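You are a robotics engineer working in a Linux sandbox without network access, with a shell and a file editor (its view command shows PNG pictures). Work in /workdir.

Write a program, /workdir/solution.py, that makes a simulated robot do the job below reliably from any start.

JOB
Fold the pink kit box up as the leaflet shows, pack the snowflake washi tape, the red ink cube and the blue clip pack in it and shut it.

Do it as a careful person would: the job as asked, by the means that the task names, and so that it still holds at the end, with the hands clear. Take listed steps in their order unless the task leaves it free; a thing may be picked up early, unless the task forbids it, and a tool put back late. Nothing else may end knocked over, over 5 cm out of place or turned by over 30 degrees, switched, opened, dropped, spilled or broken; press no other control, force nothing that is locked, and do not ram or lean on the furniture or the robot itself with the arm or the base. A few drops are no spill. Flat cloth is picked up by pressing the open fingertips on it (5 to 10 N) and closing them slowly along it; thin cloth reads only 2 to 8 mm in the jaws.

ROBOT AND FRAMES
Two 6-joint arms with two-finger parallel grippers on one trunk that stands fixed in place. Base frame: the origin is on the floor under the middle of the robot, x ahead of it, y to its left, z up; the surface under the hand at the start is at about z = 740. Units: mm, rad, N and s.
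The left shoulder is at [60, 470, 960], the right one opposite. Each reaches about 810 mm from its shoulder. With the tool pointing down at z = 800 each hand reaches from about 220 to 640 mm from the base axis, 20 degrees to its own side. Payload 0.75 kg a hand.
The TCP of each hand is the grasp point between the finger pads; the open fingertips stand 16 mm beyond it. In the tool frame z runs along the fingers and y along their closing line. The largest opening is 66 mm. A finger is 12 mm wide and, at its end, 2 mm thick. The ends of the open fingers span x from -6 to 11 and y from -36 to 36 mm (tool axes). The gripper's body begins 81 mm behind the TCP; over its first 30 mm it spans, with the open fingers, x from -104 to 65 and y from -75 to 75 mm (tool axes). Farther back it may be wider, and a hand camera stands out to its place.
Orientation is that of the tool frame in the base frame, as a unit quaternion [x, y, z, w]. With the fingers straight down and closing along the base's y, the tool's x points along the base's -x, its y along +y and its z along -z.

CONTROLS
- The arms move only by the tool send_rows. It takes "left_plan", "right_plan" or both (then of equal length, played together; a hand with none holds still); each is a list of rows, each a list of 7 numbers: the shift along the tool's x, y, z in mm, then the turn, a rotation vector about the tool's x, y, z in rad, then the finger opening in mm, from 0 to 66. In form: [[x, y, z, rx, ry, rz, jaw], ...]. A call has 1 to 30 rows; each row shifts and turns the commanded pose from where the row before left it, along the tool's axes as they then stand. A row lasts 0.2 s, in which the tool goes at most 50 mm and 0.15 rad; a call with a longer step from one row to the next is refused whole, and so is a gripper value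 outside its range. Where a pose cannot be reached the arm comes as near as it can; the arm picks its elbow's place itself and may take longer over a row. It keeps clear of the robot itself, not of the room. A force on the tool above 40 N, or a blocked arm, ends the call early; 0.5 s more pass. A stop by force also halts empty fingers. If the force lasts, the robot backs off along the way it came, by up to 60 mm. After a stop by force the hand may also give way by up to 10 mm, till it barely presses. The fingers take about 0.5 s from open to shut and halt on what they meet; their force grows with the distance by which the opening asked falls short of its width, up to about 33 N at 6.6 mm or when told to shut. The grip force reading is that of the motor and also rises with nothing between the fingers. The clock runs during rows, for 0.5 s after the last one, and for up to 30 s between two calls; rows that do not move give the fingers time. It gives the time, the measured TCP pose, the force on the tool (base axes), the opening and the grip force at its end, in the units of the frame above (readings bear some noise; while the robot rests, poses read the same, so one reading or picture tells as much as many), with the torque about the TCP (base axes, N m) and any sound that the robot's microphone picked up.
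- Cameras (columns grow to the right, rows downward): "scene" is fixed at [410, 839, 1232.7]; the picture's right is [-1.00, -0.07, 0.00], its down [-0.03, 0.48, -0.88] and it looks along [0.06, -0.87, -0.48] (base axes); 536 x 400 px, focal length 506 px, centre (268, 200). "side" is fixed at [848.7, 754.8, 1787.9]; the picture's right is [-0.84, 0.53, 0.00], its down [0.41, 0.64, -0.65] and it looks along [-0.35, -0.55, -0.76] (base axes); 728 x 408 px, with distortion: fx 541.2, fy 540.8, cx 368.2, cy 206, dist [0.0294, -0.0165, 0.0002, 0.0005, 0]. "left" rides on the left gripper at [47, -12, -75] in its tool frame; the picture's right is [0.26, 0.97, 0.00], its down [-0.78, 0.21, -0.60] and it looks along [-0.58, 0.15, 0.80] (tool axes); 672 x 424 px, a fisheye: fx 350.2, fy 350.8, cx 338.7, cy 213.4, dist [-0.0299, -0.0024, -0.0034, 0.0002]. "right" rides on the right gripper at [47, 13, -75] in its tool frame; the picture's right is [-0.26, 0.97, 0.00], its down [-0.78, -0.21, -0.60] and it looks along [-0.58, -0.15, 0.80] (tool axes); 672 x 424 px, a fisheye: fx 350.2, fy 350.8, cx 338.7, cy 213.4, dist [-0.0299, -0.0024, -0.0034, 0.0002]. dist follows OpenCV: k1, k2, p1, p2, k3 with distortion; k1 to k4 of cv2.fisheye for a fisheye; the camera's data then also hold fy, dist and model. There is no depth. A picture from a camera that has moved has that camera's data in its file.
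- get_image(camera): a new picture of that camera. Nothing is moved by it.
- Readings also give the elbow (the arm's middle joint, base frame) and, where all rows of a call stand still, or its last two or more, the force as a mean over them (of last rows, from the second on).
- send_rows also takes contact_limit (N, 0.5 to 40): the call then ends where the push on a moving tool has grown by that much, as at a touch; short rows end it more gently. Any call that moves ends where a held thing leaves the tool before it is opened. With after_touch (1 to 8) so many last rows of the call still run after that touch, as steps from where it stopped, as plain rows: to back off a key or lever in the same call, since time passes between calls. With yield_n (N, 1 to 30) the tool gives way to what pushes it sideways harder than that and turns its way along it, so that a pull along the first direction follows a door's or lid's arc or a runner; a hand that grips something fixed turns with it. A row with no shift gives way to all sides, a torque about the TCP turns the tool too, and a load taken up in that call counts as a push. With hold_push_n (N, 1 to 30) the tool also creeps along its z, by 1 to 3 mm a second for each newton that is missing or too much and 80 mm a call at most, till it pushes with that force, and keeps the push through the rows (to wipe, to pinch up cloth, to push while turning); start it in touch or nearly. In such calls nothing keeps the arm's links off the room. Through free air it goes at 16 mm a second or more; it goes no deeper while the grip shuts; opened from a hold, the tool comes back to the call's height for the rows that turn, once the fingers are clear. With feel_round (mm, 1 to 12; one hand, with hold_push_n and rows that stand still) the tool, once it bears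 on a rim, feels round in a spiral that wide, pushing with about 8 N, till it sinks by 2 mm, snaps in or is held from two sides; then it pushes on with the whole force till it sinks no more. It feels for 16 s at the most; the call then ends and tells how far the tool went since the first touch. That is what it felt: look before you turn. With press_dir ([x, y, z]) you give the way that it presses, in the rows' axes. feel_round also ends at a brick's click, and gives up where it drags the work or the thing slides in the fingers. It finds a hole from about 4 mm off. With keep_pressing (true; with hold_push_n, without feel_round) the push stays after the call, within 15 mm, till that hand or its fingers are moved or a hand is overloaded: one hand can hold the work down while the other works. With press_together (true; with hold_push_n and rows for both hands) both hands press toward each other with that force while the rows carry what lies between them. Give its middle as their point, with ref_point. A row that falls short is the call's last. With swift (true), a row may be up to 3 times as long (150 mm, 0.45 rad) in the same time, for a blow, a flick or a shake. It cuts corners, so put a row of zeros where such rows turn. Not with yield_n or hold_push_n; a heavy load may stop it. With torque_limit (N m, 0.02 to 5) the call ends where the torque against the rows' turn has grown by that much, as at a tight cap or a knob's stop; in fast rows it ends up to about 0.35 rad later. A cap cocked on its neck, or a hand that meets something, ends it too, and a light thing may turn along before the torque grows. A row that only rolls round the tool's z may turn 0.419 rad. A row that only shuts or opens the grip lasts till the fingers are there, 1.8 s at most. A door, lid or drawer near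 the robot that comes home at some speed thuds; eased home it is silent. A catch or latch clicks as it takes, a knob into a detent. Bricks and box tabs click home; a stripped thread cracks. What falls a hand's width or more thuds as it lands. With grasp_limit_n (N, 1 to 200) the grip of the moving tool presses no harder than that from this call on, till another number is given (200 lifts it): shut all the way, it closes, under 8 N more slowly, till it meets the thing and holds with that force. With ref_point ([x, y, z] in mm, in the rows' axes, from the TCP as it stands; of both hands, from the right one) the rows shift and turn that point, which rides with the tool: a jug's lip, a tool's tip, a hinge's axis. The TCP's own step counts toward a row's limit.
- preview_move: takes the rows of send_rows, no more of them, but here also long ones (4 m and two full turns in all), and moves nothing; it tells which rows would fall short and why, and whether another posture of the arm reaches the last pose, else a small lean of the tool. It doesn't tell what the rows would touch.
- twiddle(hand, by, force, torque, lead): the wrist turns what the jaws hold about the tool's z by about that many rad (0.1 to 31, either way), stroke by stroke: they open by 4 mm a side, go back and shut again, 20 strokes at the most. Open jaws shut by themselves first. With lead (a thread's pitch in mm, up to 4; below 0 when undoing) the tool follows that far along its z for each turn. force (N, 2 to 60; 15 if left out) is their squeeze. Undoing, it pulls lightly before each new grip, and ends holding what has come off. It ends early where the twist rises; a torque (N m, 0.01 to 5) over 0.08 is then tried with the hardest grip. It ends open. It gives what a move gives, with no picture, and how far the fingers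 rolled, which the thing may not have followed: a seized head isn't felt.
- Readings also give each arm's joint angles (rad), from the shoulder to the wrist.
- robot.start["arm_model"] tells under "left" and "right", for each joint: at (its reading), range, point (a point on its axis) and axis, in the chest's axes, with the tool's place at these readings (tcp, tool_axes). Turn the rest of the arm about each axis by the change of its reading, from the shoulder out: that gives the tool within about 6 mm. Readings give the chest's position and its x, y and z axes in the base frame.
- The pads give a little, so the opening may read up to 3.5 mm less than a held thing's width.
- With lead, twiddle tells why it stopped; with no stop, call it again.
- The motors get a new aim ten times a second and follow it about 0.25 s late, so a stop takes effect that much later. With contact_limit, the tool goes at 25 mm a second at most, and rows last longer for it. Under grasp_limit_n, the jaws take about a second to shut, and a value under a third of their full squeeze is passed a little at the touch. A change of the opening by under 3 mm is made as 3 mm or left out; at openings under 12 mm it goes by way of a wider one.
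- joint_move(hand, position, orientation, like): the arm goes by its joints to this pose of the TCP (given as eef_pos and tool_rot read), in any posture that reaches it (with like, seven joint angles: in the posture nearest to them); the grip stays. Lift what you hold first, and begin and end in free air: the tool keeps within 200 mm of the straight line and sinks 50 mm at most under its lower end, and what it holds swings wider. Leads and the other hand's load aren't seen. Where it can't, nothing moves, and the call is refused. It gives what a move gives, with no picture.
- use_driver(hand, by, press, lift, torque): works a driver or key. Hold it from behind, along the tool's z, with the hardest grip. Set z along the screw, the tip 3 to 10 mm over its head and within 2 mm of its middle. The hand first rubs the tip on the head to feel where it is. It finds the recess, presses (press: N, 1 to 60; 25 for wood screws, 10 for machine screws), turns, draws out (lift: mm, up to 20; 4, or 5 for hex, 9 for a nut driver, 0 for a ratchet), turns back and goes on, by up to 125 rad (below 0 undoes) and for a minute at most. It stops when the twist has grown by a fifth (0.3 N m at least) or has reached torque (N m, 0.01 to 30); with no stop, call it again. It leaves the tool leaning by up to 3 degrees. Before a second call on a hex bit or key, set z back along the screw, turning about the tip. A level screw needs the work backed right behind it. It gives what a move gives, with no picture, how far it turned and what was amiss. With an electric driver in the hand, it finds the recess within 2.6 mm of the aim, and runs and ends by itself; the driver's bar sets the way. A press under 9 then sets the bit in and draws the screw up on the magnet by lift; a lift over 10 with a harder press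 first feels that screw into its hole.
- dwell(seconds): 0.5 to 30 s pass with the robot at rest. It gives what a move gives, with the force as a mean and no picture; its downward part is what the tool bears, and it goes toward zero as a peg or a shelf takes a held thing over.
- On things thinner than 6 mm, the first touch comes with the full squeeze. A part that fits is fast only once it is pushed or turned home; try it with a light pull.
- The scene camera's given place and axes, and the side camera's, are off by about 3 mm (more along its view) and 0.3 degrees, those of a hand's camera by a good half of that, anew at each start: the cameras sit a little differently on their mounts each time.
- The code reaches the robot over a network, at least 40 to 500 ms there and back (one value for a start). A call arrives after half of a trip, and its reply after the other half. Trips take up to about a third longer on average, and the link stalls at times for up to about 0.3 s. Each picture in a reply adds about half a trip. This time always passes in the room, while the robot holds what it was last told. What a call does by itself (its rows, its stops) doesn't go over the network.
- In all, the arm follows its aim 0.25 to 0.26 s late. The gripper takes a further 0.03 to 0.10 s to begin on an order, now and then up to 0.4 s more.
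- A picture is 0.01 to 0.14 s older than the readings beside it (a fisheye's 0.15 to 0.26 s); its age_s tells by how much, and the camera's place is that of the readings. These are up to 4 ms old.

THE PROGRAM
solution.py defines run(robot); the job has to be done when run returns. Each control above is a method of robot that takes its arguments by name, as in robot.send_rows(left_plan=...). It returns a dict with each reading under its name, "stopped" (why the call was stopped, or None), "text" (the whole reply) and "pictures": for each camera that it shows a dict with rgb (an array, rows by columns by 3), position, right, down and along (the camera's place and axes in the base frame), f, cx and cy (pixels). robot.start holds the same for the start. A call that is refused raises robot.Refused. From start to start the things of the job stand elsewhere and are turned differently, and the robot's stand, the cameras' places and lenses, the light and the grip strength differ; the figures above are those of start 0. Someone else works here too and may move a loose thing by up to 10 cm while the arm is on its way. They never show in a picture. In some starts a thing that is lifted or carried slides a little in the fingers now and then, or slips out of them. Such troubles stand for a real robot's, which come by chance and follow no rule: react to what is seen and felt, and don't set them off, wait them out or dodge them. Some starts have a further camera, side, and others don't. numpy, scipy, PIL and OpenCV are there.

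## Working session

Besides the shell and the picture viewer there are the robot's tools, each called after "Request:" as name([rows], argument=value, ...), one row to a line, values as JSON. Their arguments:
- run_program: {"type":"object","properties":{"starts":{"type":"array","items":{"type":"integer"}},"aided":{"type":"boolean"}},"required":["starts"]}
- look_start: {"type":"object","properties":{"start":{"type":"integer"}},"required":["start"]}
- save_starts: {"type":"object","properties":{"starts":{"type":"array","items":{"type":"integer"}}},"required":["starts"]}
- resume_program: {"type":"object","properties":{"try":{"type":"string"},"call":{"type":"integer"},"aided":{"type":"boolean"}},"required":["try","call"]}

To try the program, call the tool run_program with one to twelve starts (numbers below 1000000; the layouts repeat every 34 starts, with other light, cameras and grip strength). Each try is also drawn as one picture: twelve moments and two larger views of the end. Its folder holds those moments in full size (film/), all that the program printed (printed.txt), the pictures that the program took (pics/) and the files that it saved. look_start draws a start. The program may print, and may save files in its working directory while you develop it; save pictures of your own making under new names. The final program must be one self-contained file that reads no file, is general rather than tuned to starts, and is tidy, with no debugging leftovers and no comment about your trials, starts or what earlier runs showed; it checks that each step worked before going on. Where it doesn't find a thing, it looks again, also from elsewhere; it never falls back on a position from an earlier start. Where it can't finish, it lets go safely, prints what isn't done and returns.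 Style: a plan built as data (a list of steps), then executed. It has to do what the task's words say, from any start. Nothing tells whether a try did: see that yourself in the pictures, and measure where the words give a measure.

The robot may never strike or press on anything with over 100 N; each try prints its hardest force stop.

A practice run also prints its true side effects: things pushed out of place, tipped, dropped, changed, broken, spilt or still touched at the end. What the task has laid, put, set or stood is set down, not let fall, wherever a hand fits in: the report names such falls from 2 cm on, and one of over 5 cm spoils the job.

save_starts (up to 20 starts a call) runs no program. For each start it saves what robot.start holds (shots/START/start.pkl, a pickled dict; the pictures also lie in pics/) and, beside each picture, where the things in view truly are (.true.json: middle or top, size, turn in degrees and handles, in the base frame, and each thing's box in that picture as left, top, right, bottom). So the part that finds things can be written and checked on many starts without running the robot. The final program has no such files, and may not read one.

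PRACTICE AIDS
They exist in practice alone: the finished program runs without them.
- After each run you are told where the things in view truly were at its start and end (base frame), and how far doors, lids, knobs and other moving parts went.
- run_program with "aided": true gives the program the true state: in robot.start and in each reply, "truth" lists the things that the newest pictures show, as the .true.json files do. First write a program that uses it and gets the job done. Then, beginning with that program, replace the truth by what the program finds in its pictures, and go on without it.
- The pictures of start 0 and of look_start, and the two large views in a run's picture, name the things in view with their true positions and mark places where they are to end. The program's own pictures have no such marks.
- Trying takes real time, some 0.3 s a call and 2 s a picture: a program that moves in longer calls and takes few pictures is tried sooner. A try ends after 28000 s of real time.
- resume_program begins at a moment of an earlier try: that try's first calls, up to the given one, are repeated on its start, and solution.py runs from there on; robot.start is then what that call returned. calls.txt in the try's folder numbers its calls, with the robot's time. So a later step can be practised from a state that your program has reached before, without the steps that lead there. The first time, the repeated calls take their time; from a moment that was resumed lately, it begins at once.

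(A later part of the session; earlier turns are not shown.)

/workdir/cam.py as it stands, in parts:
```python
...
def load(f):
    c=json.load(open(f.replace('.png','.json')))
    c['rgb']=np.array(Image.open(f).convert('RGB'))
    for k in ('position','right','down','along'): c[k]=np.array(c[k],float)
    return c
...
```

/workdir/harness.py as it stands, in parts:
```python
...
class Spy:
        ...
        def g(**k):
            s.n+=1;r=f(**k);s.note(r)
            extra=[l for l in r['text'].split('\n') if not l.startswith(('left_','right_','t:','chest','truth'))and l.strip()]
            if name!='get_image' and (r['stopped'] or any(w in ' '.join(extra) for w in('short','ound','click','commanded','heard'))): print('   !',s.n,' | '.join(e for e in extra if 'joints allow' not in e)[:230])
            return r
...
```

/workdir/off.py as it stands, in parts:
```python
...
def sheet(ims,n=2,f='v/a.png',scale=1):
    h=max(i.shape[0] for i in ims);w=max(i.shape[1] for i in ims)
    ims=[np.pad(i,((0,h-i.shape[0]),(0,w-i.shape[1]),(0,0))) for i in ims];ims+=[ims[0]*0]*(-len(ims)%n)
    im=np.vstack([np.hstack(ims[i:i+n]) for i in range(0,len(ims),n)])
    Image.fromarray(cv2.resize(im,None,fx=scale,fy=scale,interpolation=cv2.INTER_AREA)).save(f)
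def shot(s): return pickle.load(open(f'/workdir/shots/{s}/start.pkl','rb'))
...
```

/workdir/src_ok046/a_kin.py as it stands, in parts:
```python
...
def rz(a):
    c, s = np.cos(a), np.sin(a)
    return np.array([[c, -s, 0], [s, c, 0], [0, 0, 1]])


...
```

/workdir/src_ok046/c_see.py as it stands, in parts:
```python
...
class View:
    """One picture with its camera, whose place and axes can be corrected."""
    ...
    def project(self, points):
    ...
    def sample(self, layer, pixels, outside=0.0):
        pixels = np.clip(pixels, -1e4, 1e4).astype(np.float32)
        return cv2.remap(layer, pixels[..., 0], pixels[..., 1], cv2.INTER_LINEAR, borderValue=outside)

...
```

View /workdir/runs/046_start29/film.png

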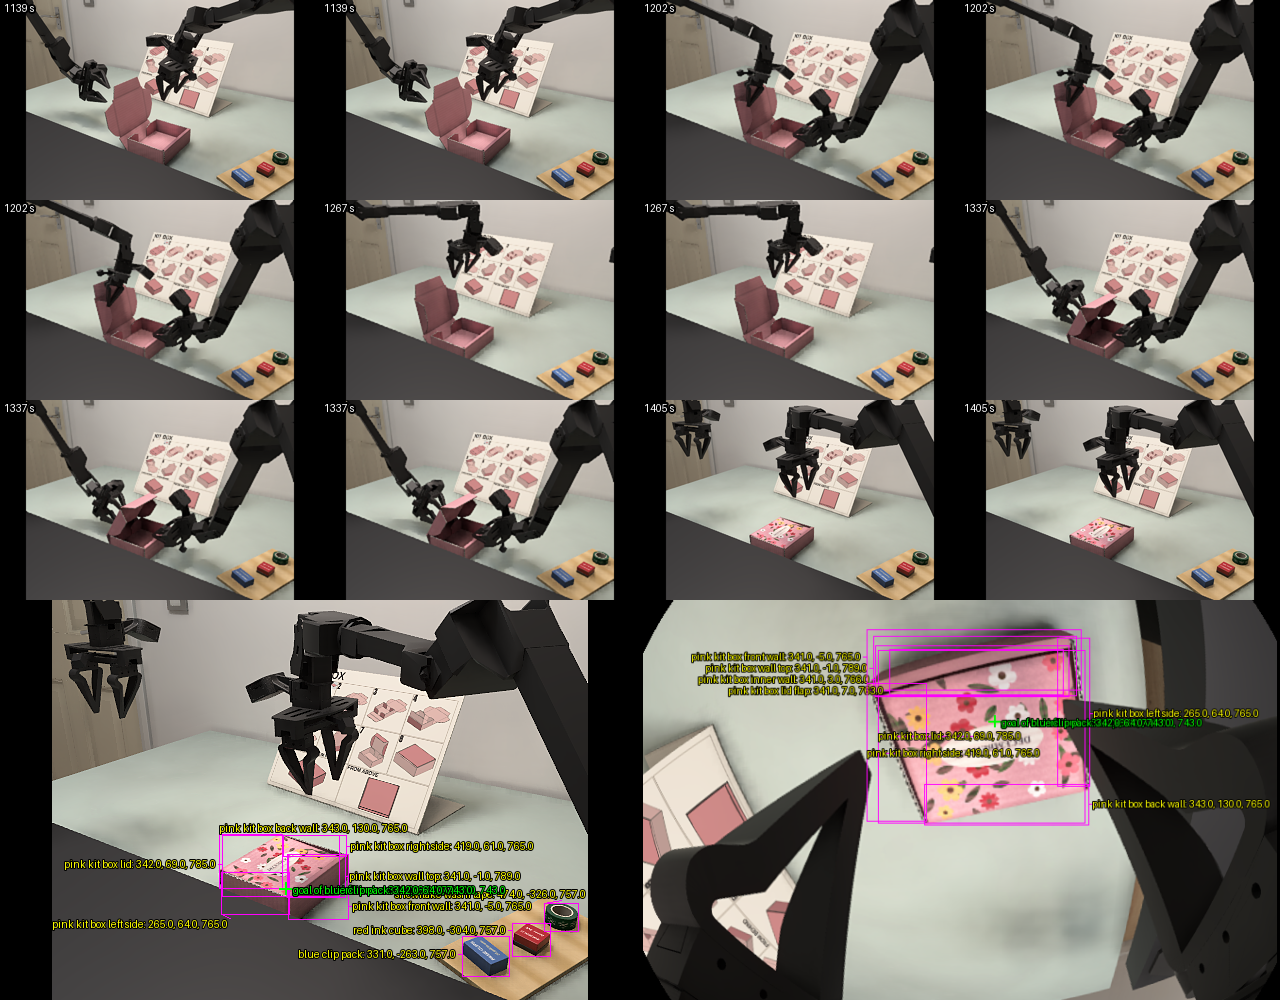

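```bash
cd /workdir
cp -r src src_ok046
```

```text
(no output)
```

```bash
cd /workdir && cat >> off.py <<'E'
def truth(s):
    T={}
    for f in glob.glob(f'/workdir/shots/{s}/pics/*.true.json')+glob.glob(f'/workdir/shots/{s}/*.true.json'):
        d=json.load(open(f))
        for t in (d if isinstance(d,list) else d.get('things',d)): T[t['name']]=t
    return T
E
cat > t19.py <<'E'
from off import *
ims=[]
for s in range(34):
    st=shot(s);T=truth(s);g=T['goods board'];c=np.array([*g['centre'][:2],748.]);R=rz(np.radians(g['yaw']))
    print(s,g['centre'][:2],g['yaw'],'top',round(c[1]+60*abs(R[1,0])+120*abs(R[1,1])),[((R.T@(np.array(T[n]['centre'])-c))[:2].round().astype(int).tolist(),round((T[n]['yaw']-g['yaw']+90)%180-90)) for n in('snowflake washi tape','red ink cube','blue clip pack') if n in T],T['pink kit box']['centre'][:2],T['pink kit box']['yaw'],'side' in st['pictures'])
    for cam in('scene','right'):
        v=View(cam,st['pictures'][cam]);u,w=np.meshgrid(np.arange(-80,80),np.arange(-135,135));P=np.stack([u,w,0*u+8],-1)@R.T+c
        ims.append(v.sample(v.rgb,v.project(P)))
sheet(ims,14,scale=0.7)
E
python t19.py
```

```text
0 [413.0, -179.0] -169.0 top -50 [([5, -78], 20), ([-8, 0], 8), ([4, 78], -6)] [431.0, 146.0] -51.0 TrueTraceback (most recent call last):
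  File "/workdir/t19.py", line 4, in <module>
    st=shot(s);T=truth(s);g=T['goods board'];c=np.array([*g['centre'][:2],748.]);R=rz(np.radians(g['yaw']))
                            ~^^^^^^^^^^^^^^^
KeyError: 'goods board'
```

View /workdir/v/a.png

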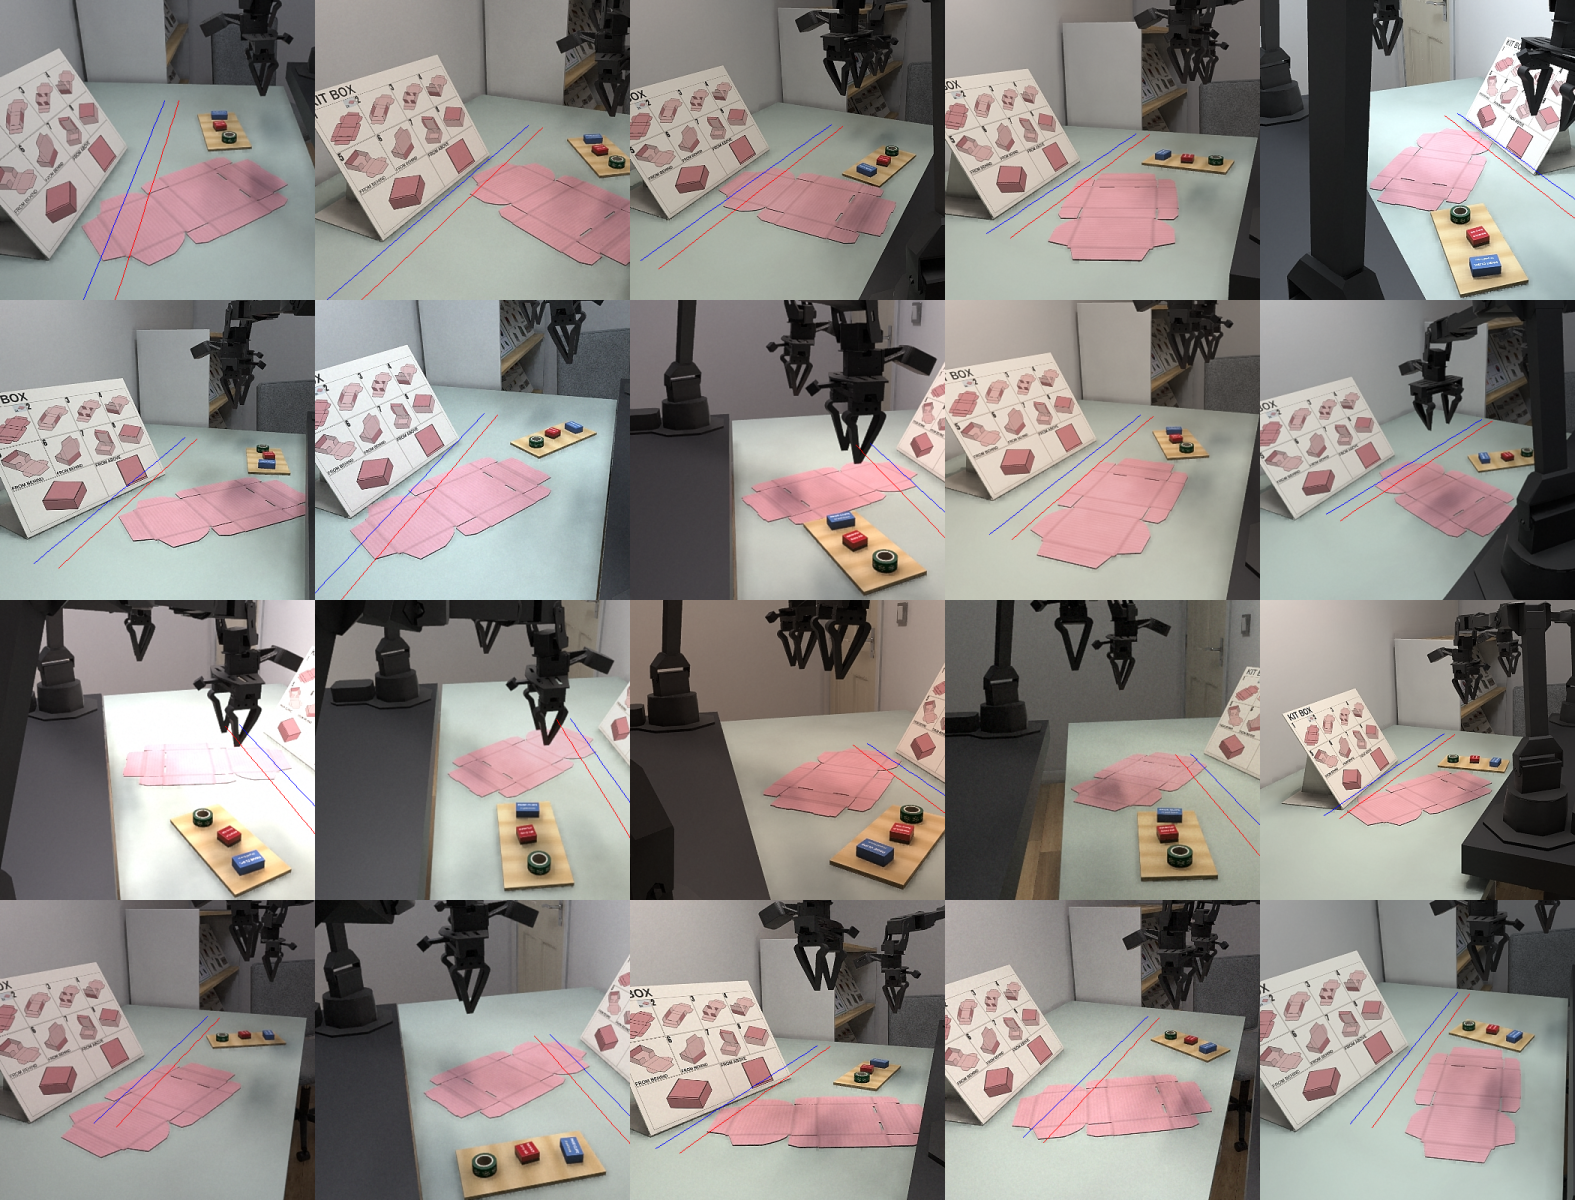

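```bash
cd /workdir && cat > t19.py <<'E'
from off import *
ims=[]
for s in range(34):
    st=shot(s);T=truth(s);a,m,b=(np.array(T[n]['centre'][:2]) for n in('snowflake washi tape','red ink cube','blue clip pack'))
    c=np.array([*(a+b+m)/3,748.]);yaw=np.arctan2(*(b-a)[::-1])-np.pi/2;R=rz(yaw);g=T.get('goods board')
    print(s,c[:2].round(),round(np.degrees(yaw)),g and (g['centre'][:2],g['yaw']),'top',round(c[1]+60*abs(R[1,0])+120*abs(R[1,1])),round(float(T['blue clip pack']['yaw']-np.degrees(yaw)+90)%180-90),T['pink kit box']['centre'][:2],T['pink kit box']['yaw'],'S'*('side' in st['pictures']))
    for cam in('scene','right'):
        v=View(cam,st['pictures'][cam]);u,w=np.meshgrid(np.arange(-80,80),np.arange(-135,135));P=np.stack([u,w,0*u+8],-1)@R.T+c
        ims.append(v.sample(v.rgb,v.project(P)))
sheet(ims,14,scale=0.6)
E
python t19.py
```

```text
0 [ 413. -179.] -169 ([413.0, -179.0], -169.0) top -49 -6 [431.0, 146.0] -51.0 S
1 [ 346. -272.] -143 None top -140 -6 [335.0, 33.0] -111.0 S
2 [ 332. -134.] -10 ([332.0, -134.0], -10.0) top -6 -6 [395.0, 121.0] -87.0 S
3 [ 364. -102.] -95 ([364.0, -102.0], -95.0) top -33 -6 [454.0, 199.0] 15.0 S
4 [ 339. -197.] -190 ([339.0, -197.0], 169.0) top -68 -7 [379.0, 106.0] -43.0 S
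5 [ 297. -213.] 11 ([297.0, -213.0], 10.0) top -84 -7 [327.0, 109.0] -48.0 S
6 [ 346. -241.] -214 ([347.0, -242.0], 146.0) top -108 -6 [466.0, 82.0] -33.0 S
7 [ 400. -124.] 13 ([399.0, -125.0], 13.0) top 6 -6 [376.0, 136.0] -69.0 S
8 [ 404. -126.] -152 ([404.0, -126.0], -152.0) top 8 -6 [445.0, 199.0] 0.0 S
9 [357. -81.] -44 None top 48 -6 [387.0, 214.0] -103.0 S
10 [ 385. -149.] -164 ([385.0, -149.0], -164.0) top -17 -6 [389.0, 211.0] -100.0 S
11 [ 370. -150.] -3 ([370.0, -150.0], -3.0) top -28 -6 [384.0, 164.0] -56.0 S
12 [ 425. -138.] -229 ([425.0, -138.0], 131.0) top -14 -6 [406.0, 151.0] -40.0 S
13 [428. -98.] -7 ([428.0, -97.0], -7.0) top 28 -6 [465.0, 305.0] 142.0 S
14 [374. -79.] -265 ([374.0, -80.0], 95.0) top -9 -6 [406.0, 180.0] -28.0 S
15 [ 417. -144.] -244 ([417.0, -144.0], 116.0) top -37 -6 [510.0, 273.0] -18.0 S
16 [365. -99.] -92 ([365.0, -98.0], -93.0) top -34 -7 [392.0, 213.0] -63.0 S
17 [350. -82.] -187 ([350.0, -82.0], 172.0) top 45 -7 [330.0, 228.0] -70.0 S
18 [ 389. -125.] 62 ([389.0, -126.0], 62.0) top -16 -6 [441.0, 252.0] -63.0 S
19 [409. -45.] 75 None top 44 -6 [411.0, 219.0] 7.0 S
20 [ 349. -115.] -190 ([350.0, -115.0], 170.0) top 14 -6 [377.0, 192.0] -84.0 S
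21 [ 401. -107.] -31 ([401.0, -107.0], -31.0) top 27 -6 [405.0, 166.0] -86.0 S
22 [ 444. -138.] -175 ([445.0, -138.0], -175.0) top -13 -6 [438.0, 266.0] -59.0 S
23 [ 362. -103.] -201 ([363.0, -103.0], 158.0) top 31 -7 [341.0, 197.0] -97.0 S
24 [ 416. -190.] -182 ([416.0, -191.0], 178.0) top -68 -6 [441.0, 134.0] 0.0 S
25 [374. -66.] -4 ([374.0, -66.0], -4.0) top 58 -6 [371.0, 280.0] -90.0 S
26 [ 314. -141.] 9 ([314.0, -141.0], 9.0) top -13 -6 [446.0, 233.0] 32.0 S
27 [ 419. -197.] -263 ([419.0, -198.0], 97.0) top -124 -6 [465.0, 80.0] 15.0 S
28 [ 361. -168.] -62 ([361.0, -168.0], -62.0) top -59 -6 [410.0, 116.0] -32.0 S
29 [ 404. -205.] 63 ([403.0, -205.0], 63.0) top -97 -6 [396.0, 140.0] -16.0 S
30 [ 421. -220.] -191 ([422.0, -220.0], 169.0) top -91 -6 [436.0, 112.0] -21.0 S
31 [ 334. -149.] -170 None top -21 -7 [326.0, 165.0] -85.0 S
32 [402. -77.] 71 ([402.0, -78.0], 71.0) top 18 -6 [379.0, 259.0] -106.0 S
33 [474. -14.] -208 ([474.0, -14.0], 152.0) top 120 -6 [430.0, 293.0] -99.0 S
```

```bash
cd /workdir && ls && wc -l src/*.py && cat src/a_kin.py src/b_box.py
```

```text
build.sh
cam.py
dev.py
dry.py
exp1.py
exp2.py
exp3.py
exp4.py
exp5.py
exp6.py
harness.py
kin.py
lay.py
model.py
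off.py
old_skills.py
pics
poses.json
ref.npy
runs
see.py
sheet.py
shots
solution.py
src
src_ok046
start0
t1.py
t10.py
t11.py
t12.py
t13.py
t14.py
t15.py
t16.py
t17.py
t18.py
t19.py
t2.py
t3.py
t4.py
t5.py
t6.py
t7.py
t8.py
t9.py
v
x1.py
x2.py
x3.py
x4.py
xlib.py
  100 src/a_kin.py
  109 src/b_box.py
  249 src/c_see.py
  209 src/d_move.py
   98 src/e_room.py
  508 src/f_skills.py
 1273 total
"""Folds the pink kit box as its leaflet shows, packs the three goods and shuts the lid."""

import re
from dataclasses import dataclass, field, replace

import cv2
import numpy as np
from scipy.spatial.transform import Rotation

UP = np.array([0.0, 0.0, 1.0])
TABLE = 740.0


def unit(v):
    v = np.asarray(v, float)
    return v / (np.linalg.norm(v, axis=-1, keepdims=True) + 1e-12)


def turn(v):
    return Rotation.from_rotvec(v).as_matrix()


def rotvec(R):
    return Rotation.from_matrix(R).as_rotvec()


def ry(a):
    c, s = np.cos(a), np.sin(a)
    return np.array([[c, 0, s], [0, 1, 0], [-s, 0, c]])


def rz(a):
    c, s = np.cos(a), np.sin(a)
    return np.array([[c, -s, 0], [s, c, 0], [0, 0, 1]])


def wrap(a):
    return (a + np.pi) % (2 * np.pi) - np.pi


def sin(degrees):
    return np.sin(np.radians(degrees))


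def cos(degrees):
    return np.cos(np.radians(degrees))


# ---------------------------------------------------------------- The arms' geometry

HANDS = ("left", "right")
UPPER_ARM, UPPER_BEND, FOREARM, HAND = 305.8, 0.1962, 300.0, 199.8
SHOULDER = {"left": np.array([60.0, 470.0, 960.0]), "right": np.array([60.0, -470.0, 960.0])}
MIRROR = {"left": -1.0, "right": 1.0}
JOINT_LOW = np.array([-2.9, -1.7, 0.36, -2.9, 0.2, -3.04])
JOINT_HIGH = np.array([2.9, 1.19, 3.0, 2.9, 2.14, 3.04])
TIPS = np.array([4.5, 0.0, 16.0])
WIDE = 66.0


def forward(hand, q):
    """The place of the point between the fingertips, and the tool's axes."""
    m = MIRROR[hand]
    base = rz(m * q[0])
    elbow = SHOULDER[hand] + base @ ry(q[1] + UPPER_BEND)[:, 2] * UPPER_ARM
    fore = base @ ry(q[1] + q[2])
    R = fore @ rz(m * q[3]) @ ry(q[4]) @ rz(m * q[5])
    return elbow + fore[:, 2] * FOREARM + R @ (TIPS + UP * HAND), R


def inverse(hand, p, R):
    """The joint angles for a pose of the fingertips; beyond reach the arm is left stretched."""
    m = MIRROR[hand]
    w = p - R @ (TIPS + UP * HAND) - SHOULDER[hand]
    azimuth = np.arctan2(w[1], w[0])
    c = min(1.0, (w @ w - UPPER_ARM ** 2 - FOREARM ** 2) / (2 * UPPER_ARM * FOREARM))
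    bend = np.arccos(c)
    lift = np.arctan2(np.hypot(w[0], w[1]), w[2]) - np.arctan2(FOREARM * np.sin(bend), UPPER_ARM + FOREARM * c)
    M = (rz(azimuth) @ ry(lift + bend)).T @ R
    return np.array([m * azimuth, lift - UPPER_BEND, bend + UPPER_BEND, m * np.arctan2(M[1, 2], M[0, 2]),
                     np.arccos(np.clip(M[2, 2], -1, 1)), m * np.arctan2(M[2, 1], -M[2, 0])])


def jacobian(hand, q, point):
    """For each joint's turn, the shift of a point that rides with the tool, and the tool's turn."""
    m = MIRROR[hand]
    base = rz(m * q[0])
    elbow = SHOULDER[hand] + base @ ry(q[1] + UPPER_BEND)[:, 2] * UPPER_ARM
    fore = base @ ry(q[1] + q[2])
    wrist = elbow + fore[:, 2] * FOREARM
    rolled = fore @ rz(m * q[3])
    axes = np.array([m * UP, base[:, 1], base[:, 1], m * fore[:, 2], rolled[:, 1], m * (rolled @ ry(q[4]))[:, 2]])
    pivots = np.array([SHOULDER[hand]] * 2 + [elbow] + [wrist] * 3)
    return np.vstack([np.cross(axes, point - pivots).T, axes.T])


def tool_axes(pointing, closing):
    z = unit(pointing)
    y = unit(closing - z * (z @ closing))
    return np.column_stack([np.cross(y, z), y, z])
# ---------------------------------------------------------------- The box

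CARD = 3.0


def mirrored(points):
    return [(-x, y) for x, y in points]


def symmetric(half):
    return half + mirrored(half)[::-1]


def both_sides(name, parent, hinge, outward, outline):
    own = lambda side, text: text if text in ("base", "lid") else f"{side} {text}"
    return {own("right", name): (own("right", parent), hinge, outward, outline),
            own("left", name): (own("left", parent), mirrored([hinge])[0], mirrored([outward])[0],
                                mirrored(outline)[::-1])}


# The flat blank, x to the box's right and y toward its lid: parent, a point of the crease, the way from the
# crease out over the panel, and the outline, counter-clockwise.
PANELS = {
    "base": (None, (0, 0), (0, 1), symmetric([(77, -67), (77, 67)])),
    **both_sides("side", "base", (76.5, 0), (1, 0), [(76.5, -64.4), (123.8, -64.4), (123.8, 64.4), (76.5, 64.4)]),
    **both_sides("front ear", "side", (100, -63.2), (0, -1),
                 [(79.7, -123.2), (111.6, -123.2), (122, -101), (122, -63.2), (79.7, -63.2)]),
    **both_sides("back ear", "side", (100, 63.2), (0, 1),
                 [(79.8, 63.2), (122, 63.2), (122, 97.5), (111.2, 118.1), (79.8, 118.1)]),
    "front wall": ("base", (0, -66.5), (0, -1), symmetric([(77, -114.8), (77, -66.5)])),
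    "wall top": ("front wall", (0, -113.6), (0, -1), symmetric([(73.8, -121), (73.8, -113.6)])),
    "inner wall": ("wall top", (0, -120.3), (0, -1), symmetric([(71, -164.8), (73.8, -120.3)])),
    "back wall": ("base", (0, 66.5), (0, 1), symmetric([(77, 66.5), (77, 114.9)])),
    "lid": ("back wall", (0, 113.4), (0, 1), symmetric([(73.4, 113.4), (73.4, 237.7)])),
    **both_sides("lid wing", "lid", (72, 175), (1, 0),
                 [(72, 119.7), (85, 123.4), (96, 134.5), (105, 148.5), (111.7, 162), (111.7, 215), (72, 231)]),
    "lid flap": ("lid", (0, 236.2), (0, 1), symmetric([(68, 236.2), (56, 276)])),
}
HINGES = [name for name in PANELS if name != "base"]


def lineage(name):
    return [] if name == "base" else lineage(PANELS[name][0]) + [name]


def outline_samples(spacing=4.0):
    """Points round each panel's outline: its number, place, outward normal and whether it is a cut edge."""
    rows = []
    for i, (name, (_, hinge, outward, outline)) in enumerate(PANELS.items()):
        creases = [(h, o) for n, (parent, h, o, _) in PANELS.items() if parent == name or (n == name and parent)]
        for a, b in zip(np.array(outline), np.roll(outline, -1, 0)):
            count = max(1, int(np.linalg.norm(b - a) / spacing))
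            along = unit(b - a)
            for p in a + (b - a) * (np.arange(count)[:, None] + 0.5) / count:
                cut = all(abs((p - h) @ o) > 1.6 or abs(along @ o) > 0.1 for h, o in creases)
                tab = name == "inner wall" and p[1] < -164 and 22 < abs(p[0]) < 62
                if not tab:
                    rows.append([i, *p, along[1], -along[0], cut])
    rows = np.array(rows, float)
    flat = np.zeros((len(rows), 1))
    return rows[:, 0].astype(int), np.c_[rows[:, 1:3], flat], np.c_[rows[:, 3:5], flat], rows[:, 5] > 0


EDGE_PANEL, EDGE_POINT, EDGE_NORMAL, EDGE_CUT = outline_samples()
MOVED_BY = np.array([[hinge in lineage(name) for hinge in HINGES] for name in PANELS])


def panel_frames(place, angles):
    """For each panel, the turn and shift that take the flat blank's middle plane to the base frame."""
    frames = {"base": (rz(place[2]), np.array([place[0], place[1], TABLE + CARD / 2]))}
    for name in HINGES:
        parent, hinge, outward, _ = PANELS[name]
        R, t = frames[parent]
        fold = turn(np.array([outward[1], -outward[0], 0.0]) * np.radians(angles[name]))
        h = np.array([*hinge, 0.0])
        frames[name] = (R @ fold, t + R @ (h - fold @ h))
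    return frames


def card_hits(frames, eye, rays):
    """How far each ray goes till it meets each panel's face; infinite where it misses."""
    reach = np.full((len(PANELS), len(rays)), np.inf)
    for i, (name, (R, t)) in enumerate(frames.items()):
        o, d = (eye - t) @ R, rays @ R
        far = (np.sign(o[2]) * CARD / 2 - o[2]) / np.where(abs(d[:, 2]) < 1e-9, 1e-9, d[:, 2])
        p = o[:2] + d[:, :2] * far[:, None]
        a = np.array(PANELS[name][3], float)
        e = np.roll(a, -1, 0) - a
        inside = (e[:, 0] * (p[:, 1:] - a[:, 1]) - e[:, 1] * (p[:, :1] - a[:, 0]) >= 0).all(1)
        reach[i] = np.where(inside & (far > 0), far, np.inf)
    return reach


def visible_edges(frames, eye):
    """The outline points that should show as an edge of pink: their numbers, places and outward normals."""
    R = np.array([f[0] for f in frames.values()])[EDGE_PANEL]
    t = np.array([f[1] for f in frames.values()])[EDGE_PANEL]
    p = np.einsum("nij,nj->ni", R, EDGE_POINT) + t
    out = np.einsum("nij,nj->ni", R, EDGE_NORMAL)
    view = unit(eye - p)
    facing = (R[:, :, 2] * view).sum(1)
    p += R[:, :, 2] * np.sign(facing)[:, None] * CARD / 2
    distance = np.linalg.norm(p - eye, axis=1)
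    rim = EDGE_CUT & ((out * view).sum(1) > 0.5)
    across = out - R[:, :, 2] * (np.sign(facing) * rim)[:, None]
    across = unit(across - view * (across * view).sum(1)[:, None])
    seen, within, beyond = (card_hits(frames, eye, unit(p + shift - eye)).min(0) for shift in (-0.5 * out, -2 * across, 3.5 * across))
    keep = (seen > distance - 2.5) & np.where(rim, np.isfinite(within) & (beyond > distance + 4), (abs(facing) > 0.12) & np.isinf(beyond))
    return np.flatnonzero(keep), p[keep], np.cross(R[:, :, 2], out)[keep], across[keep]
```

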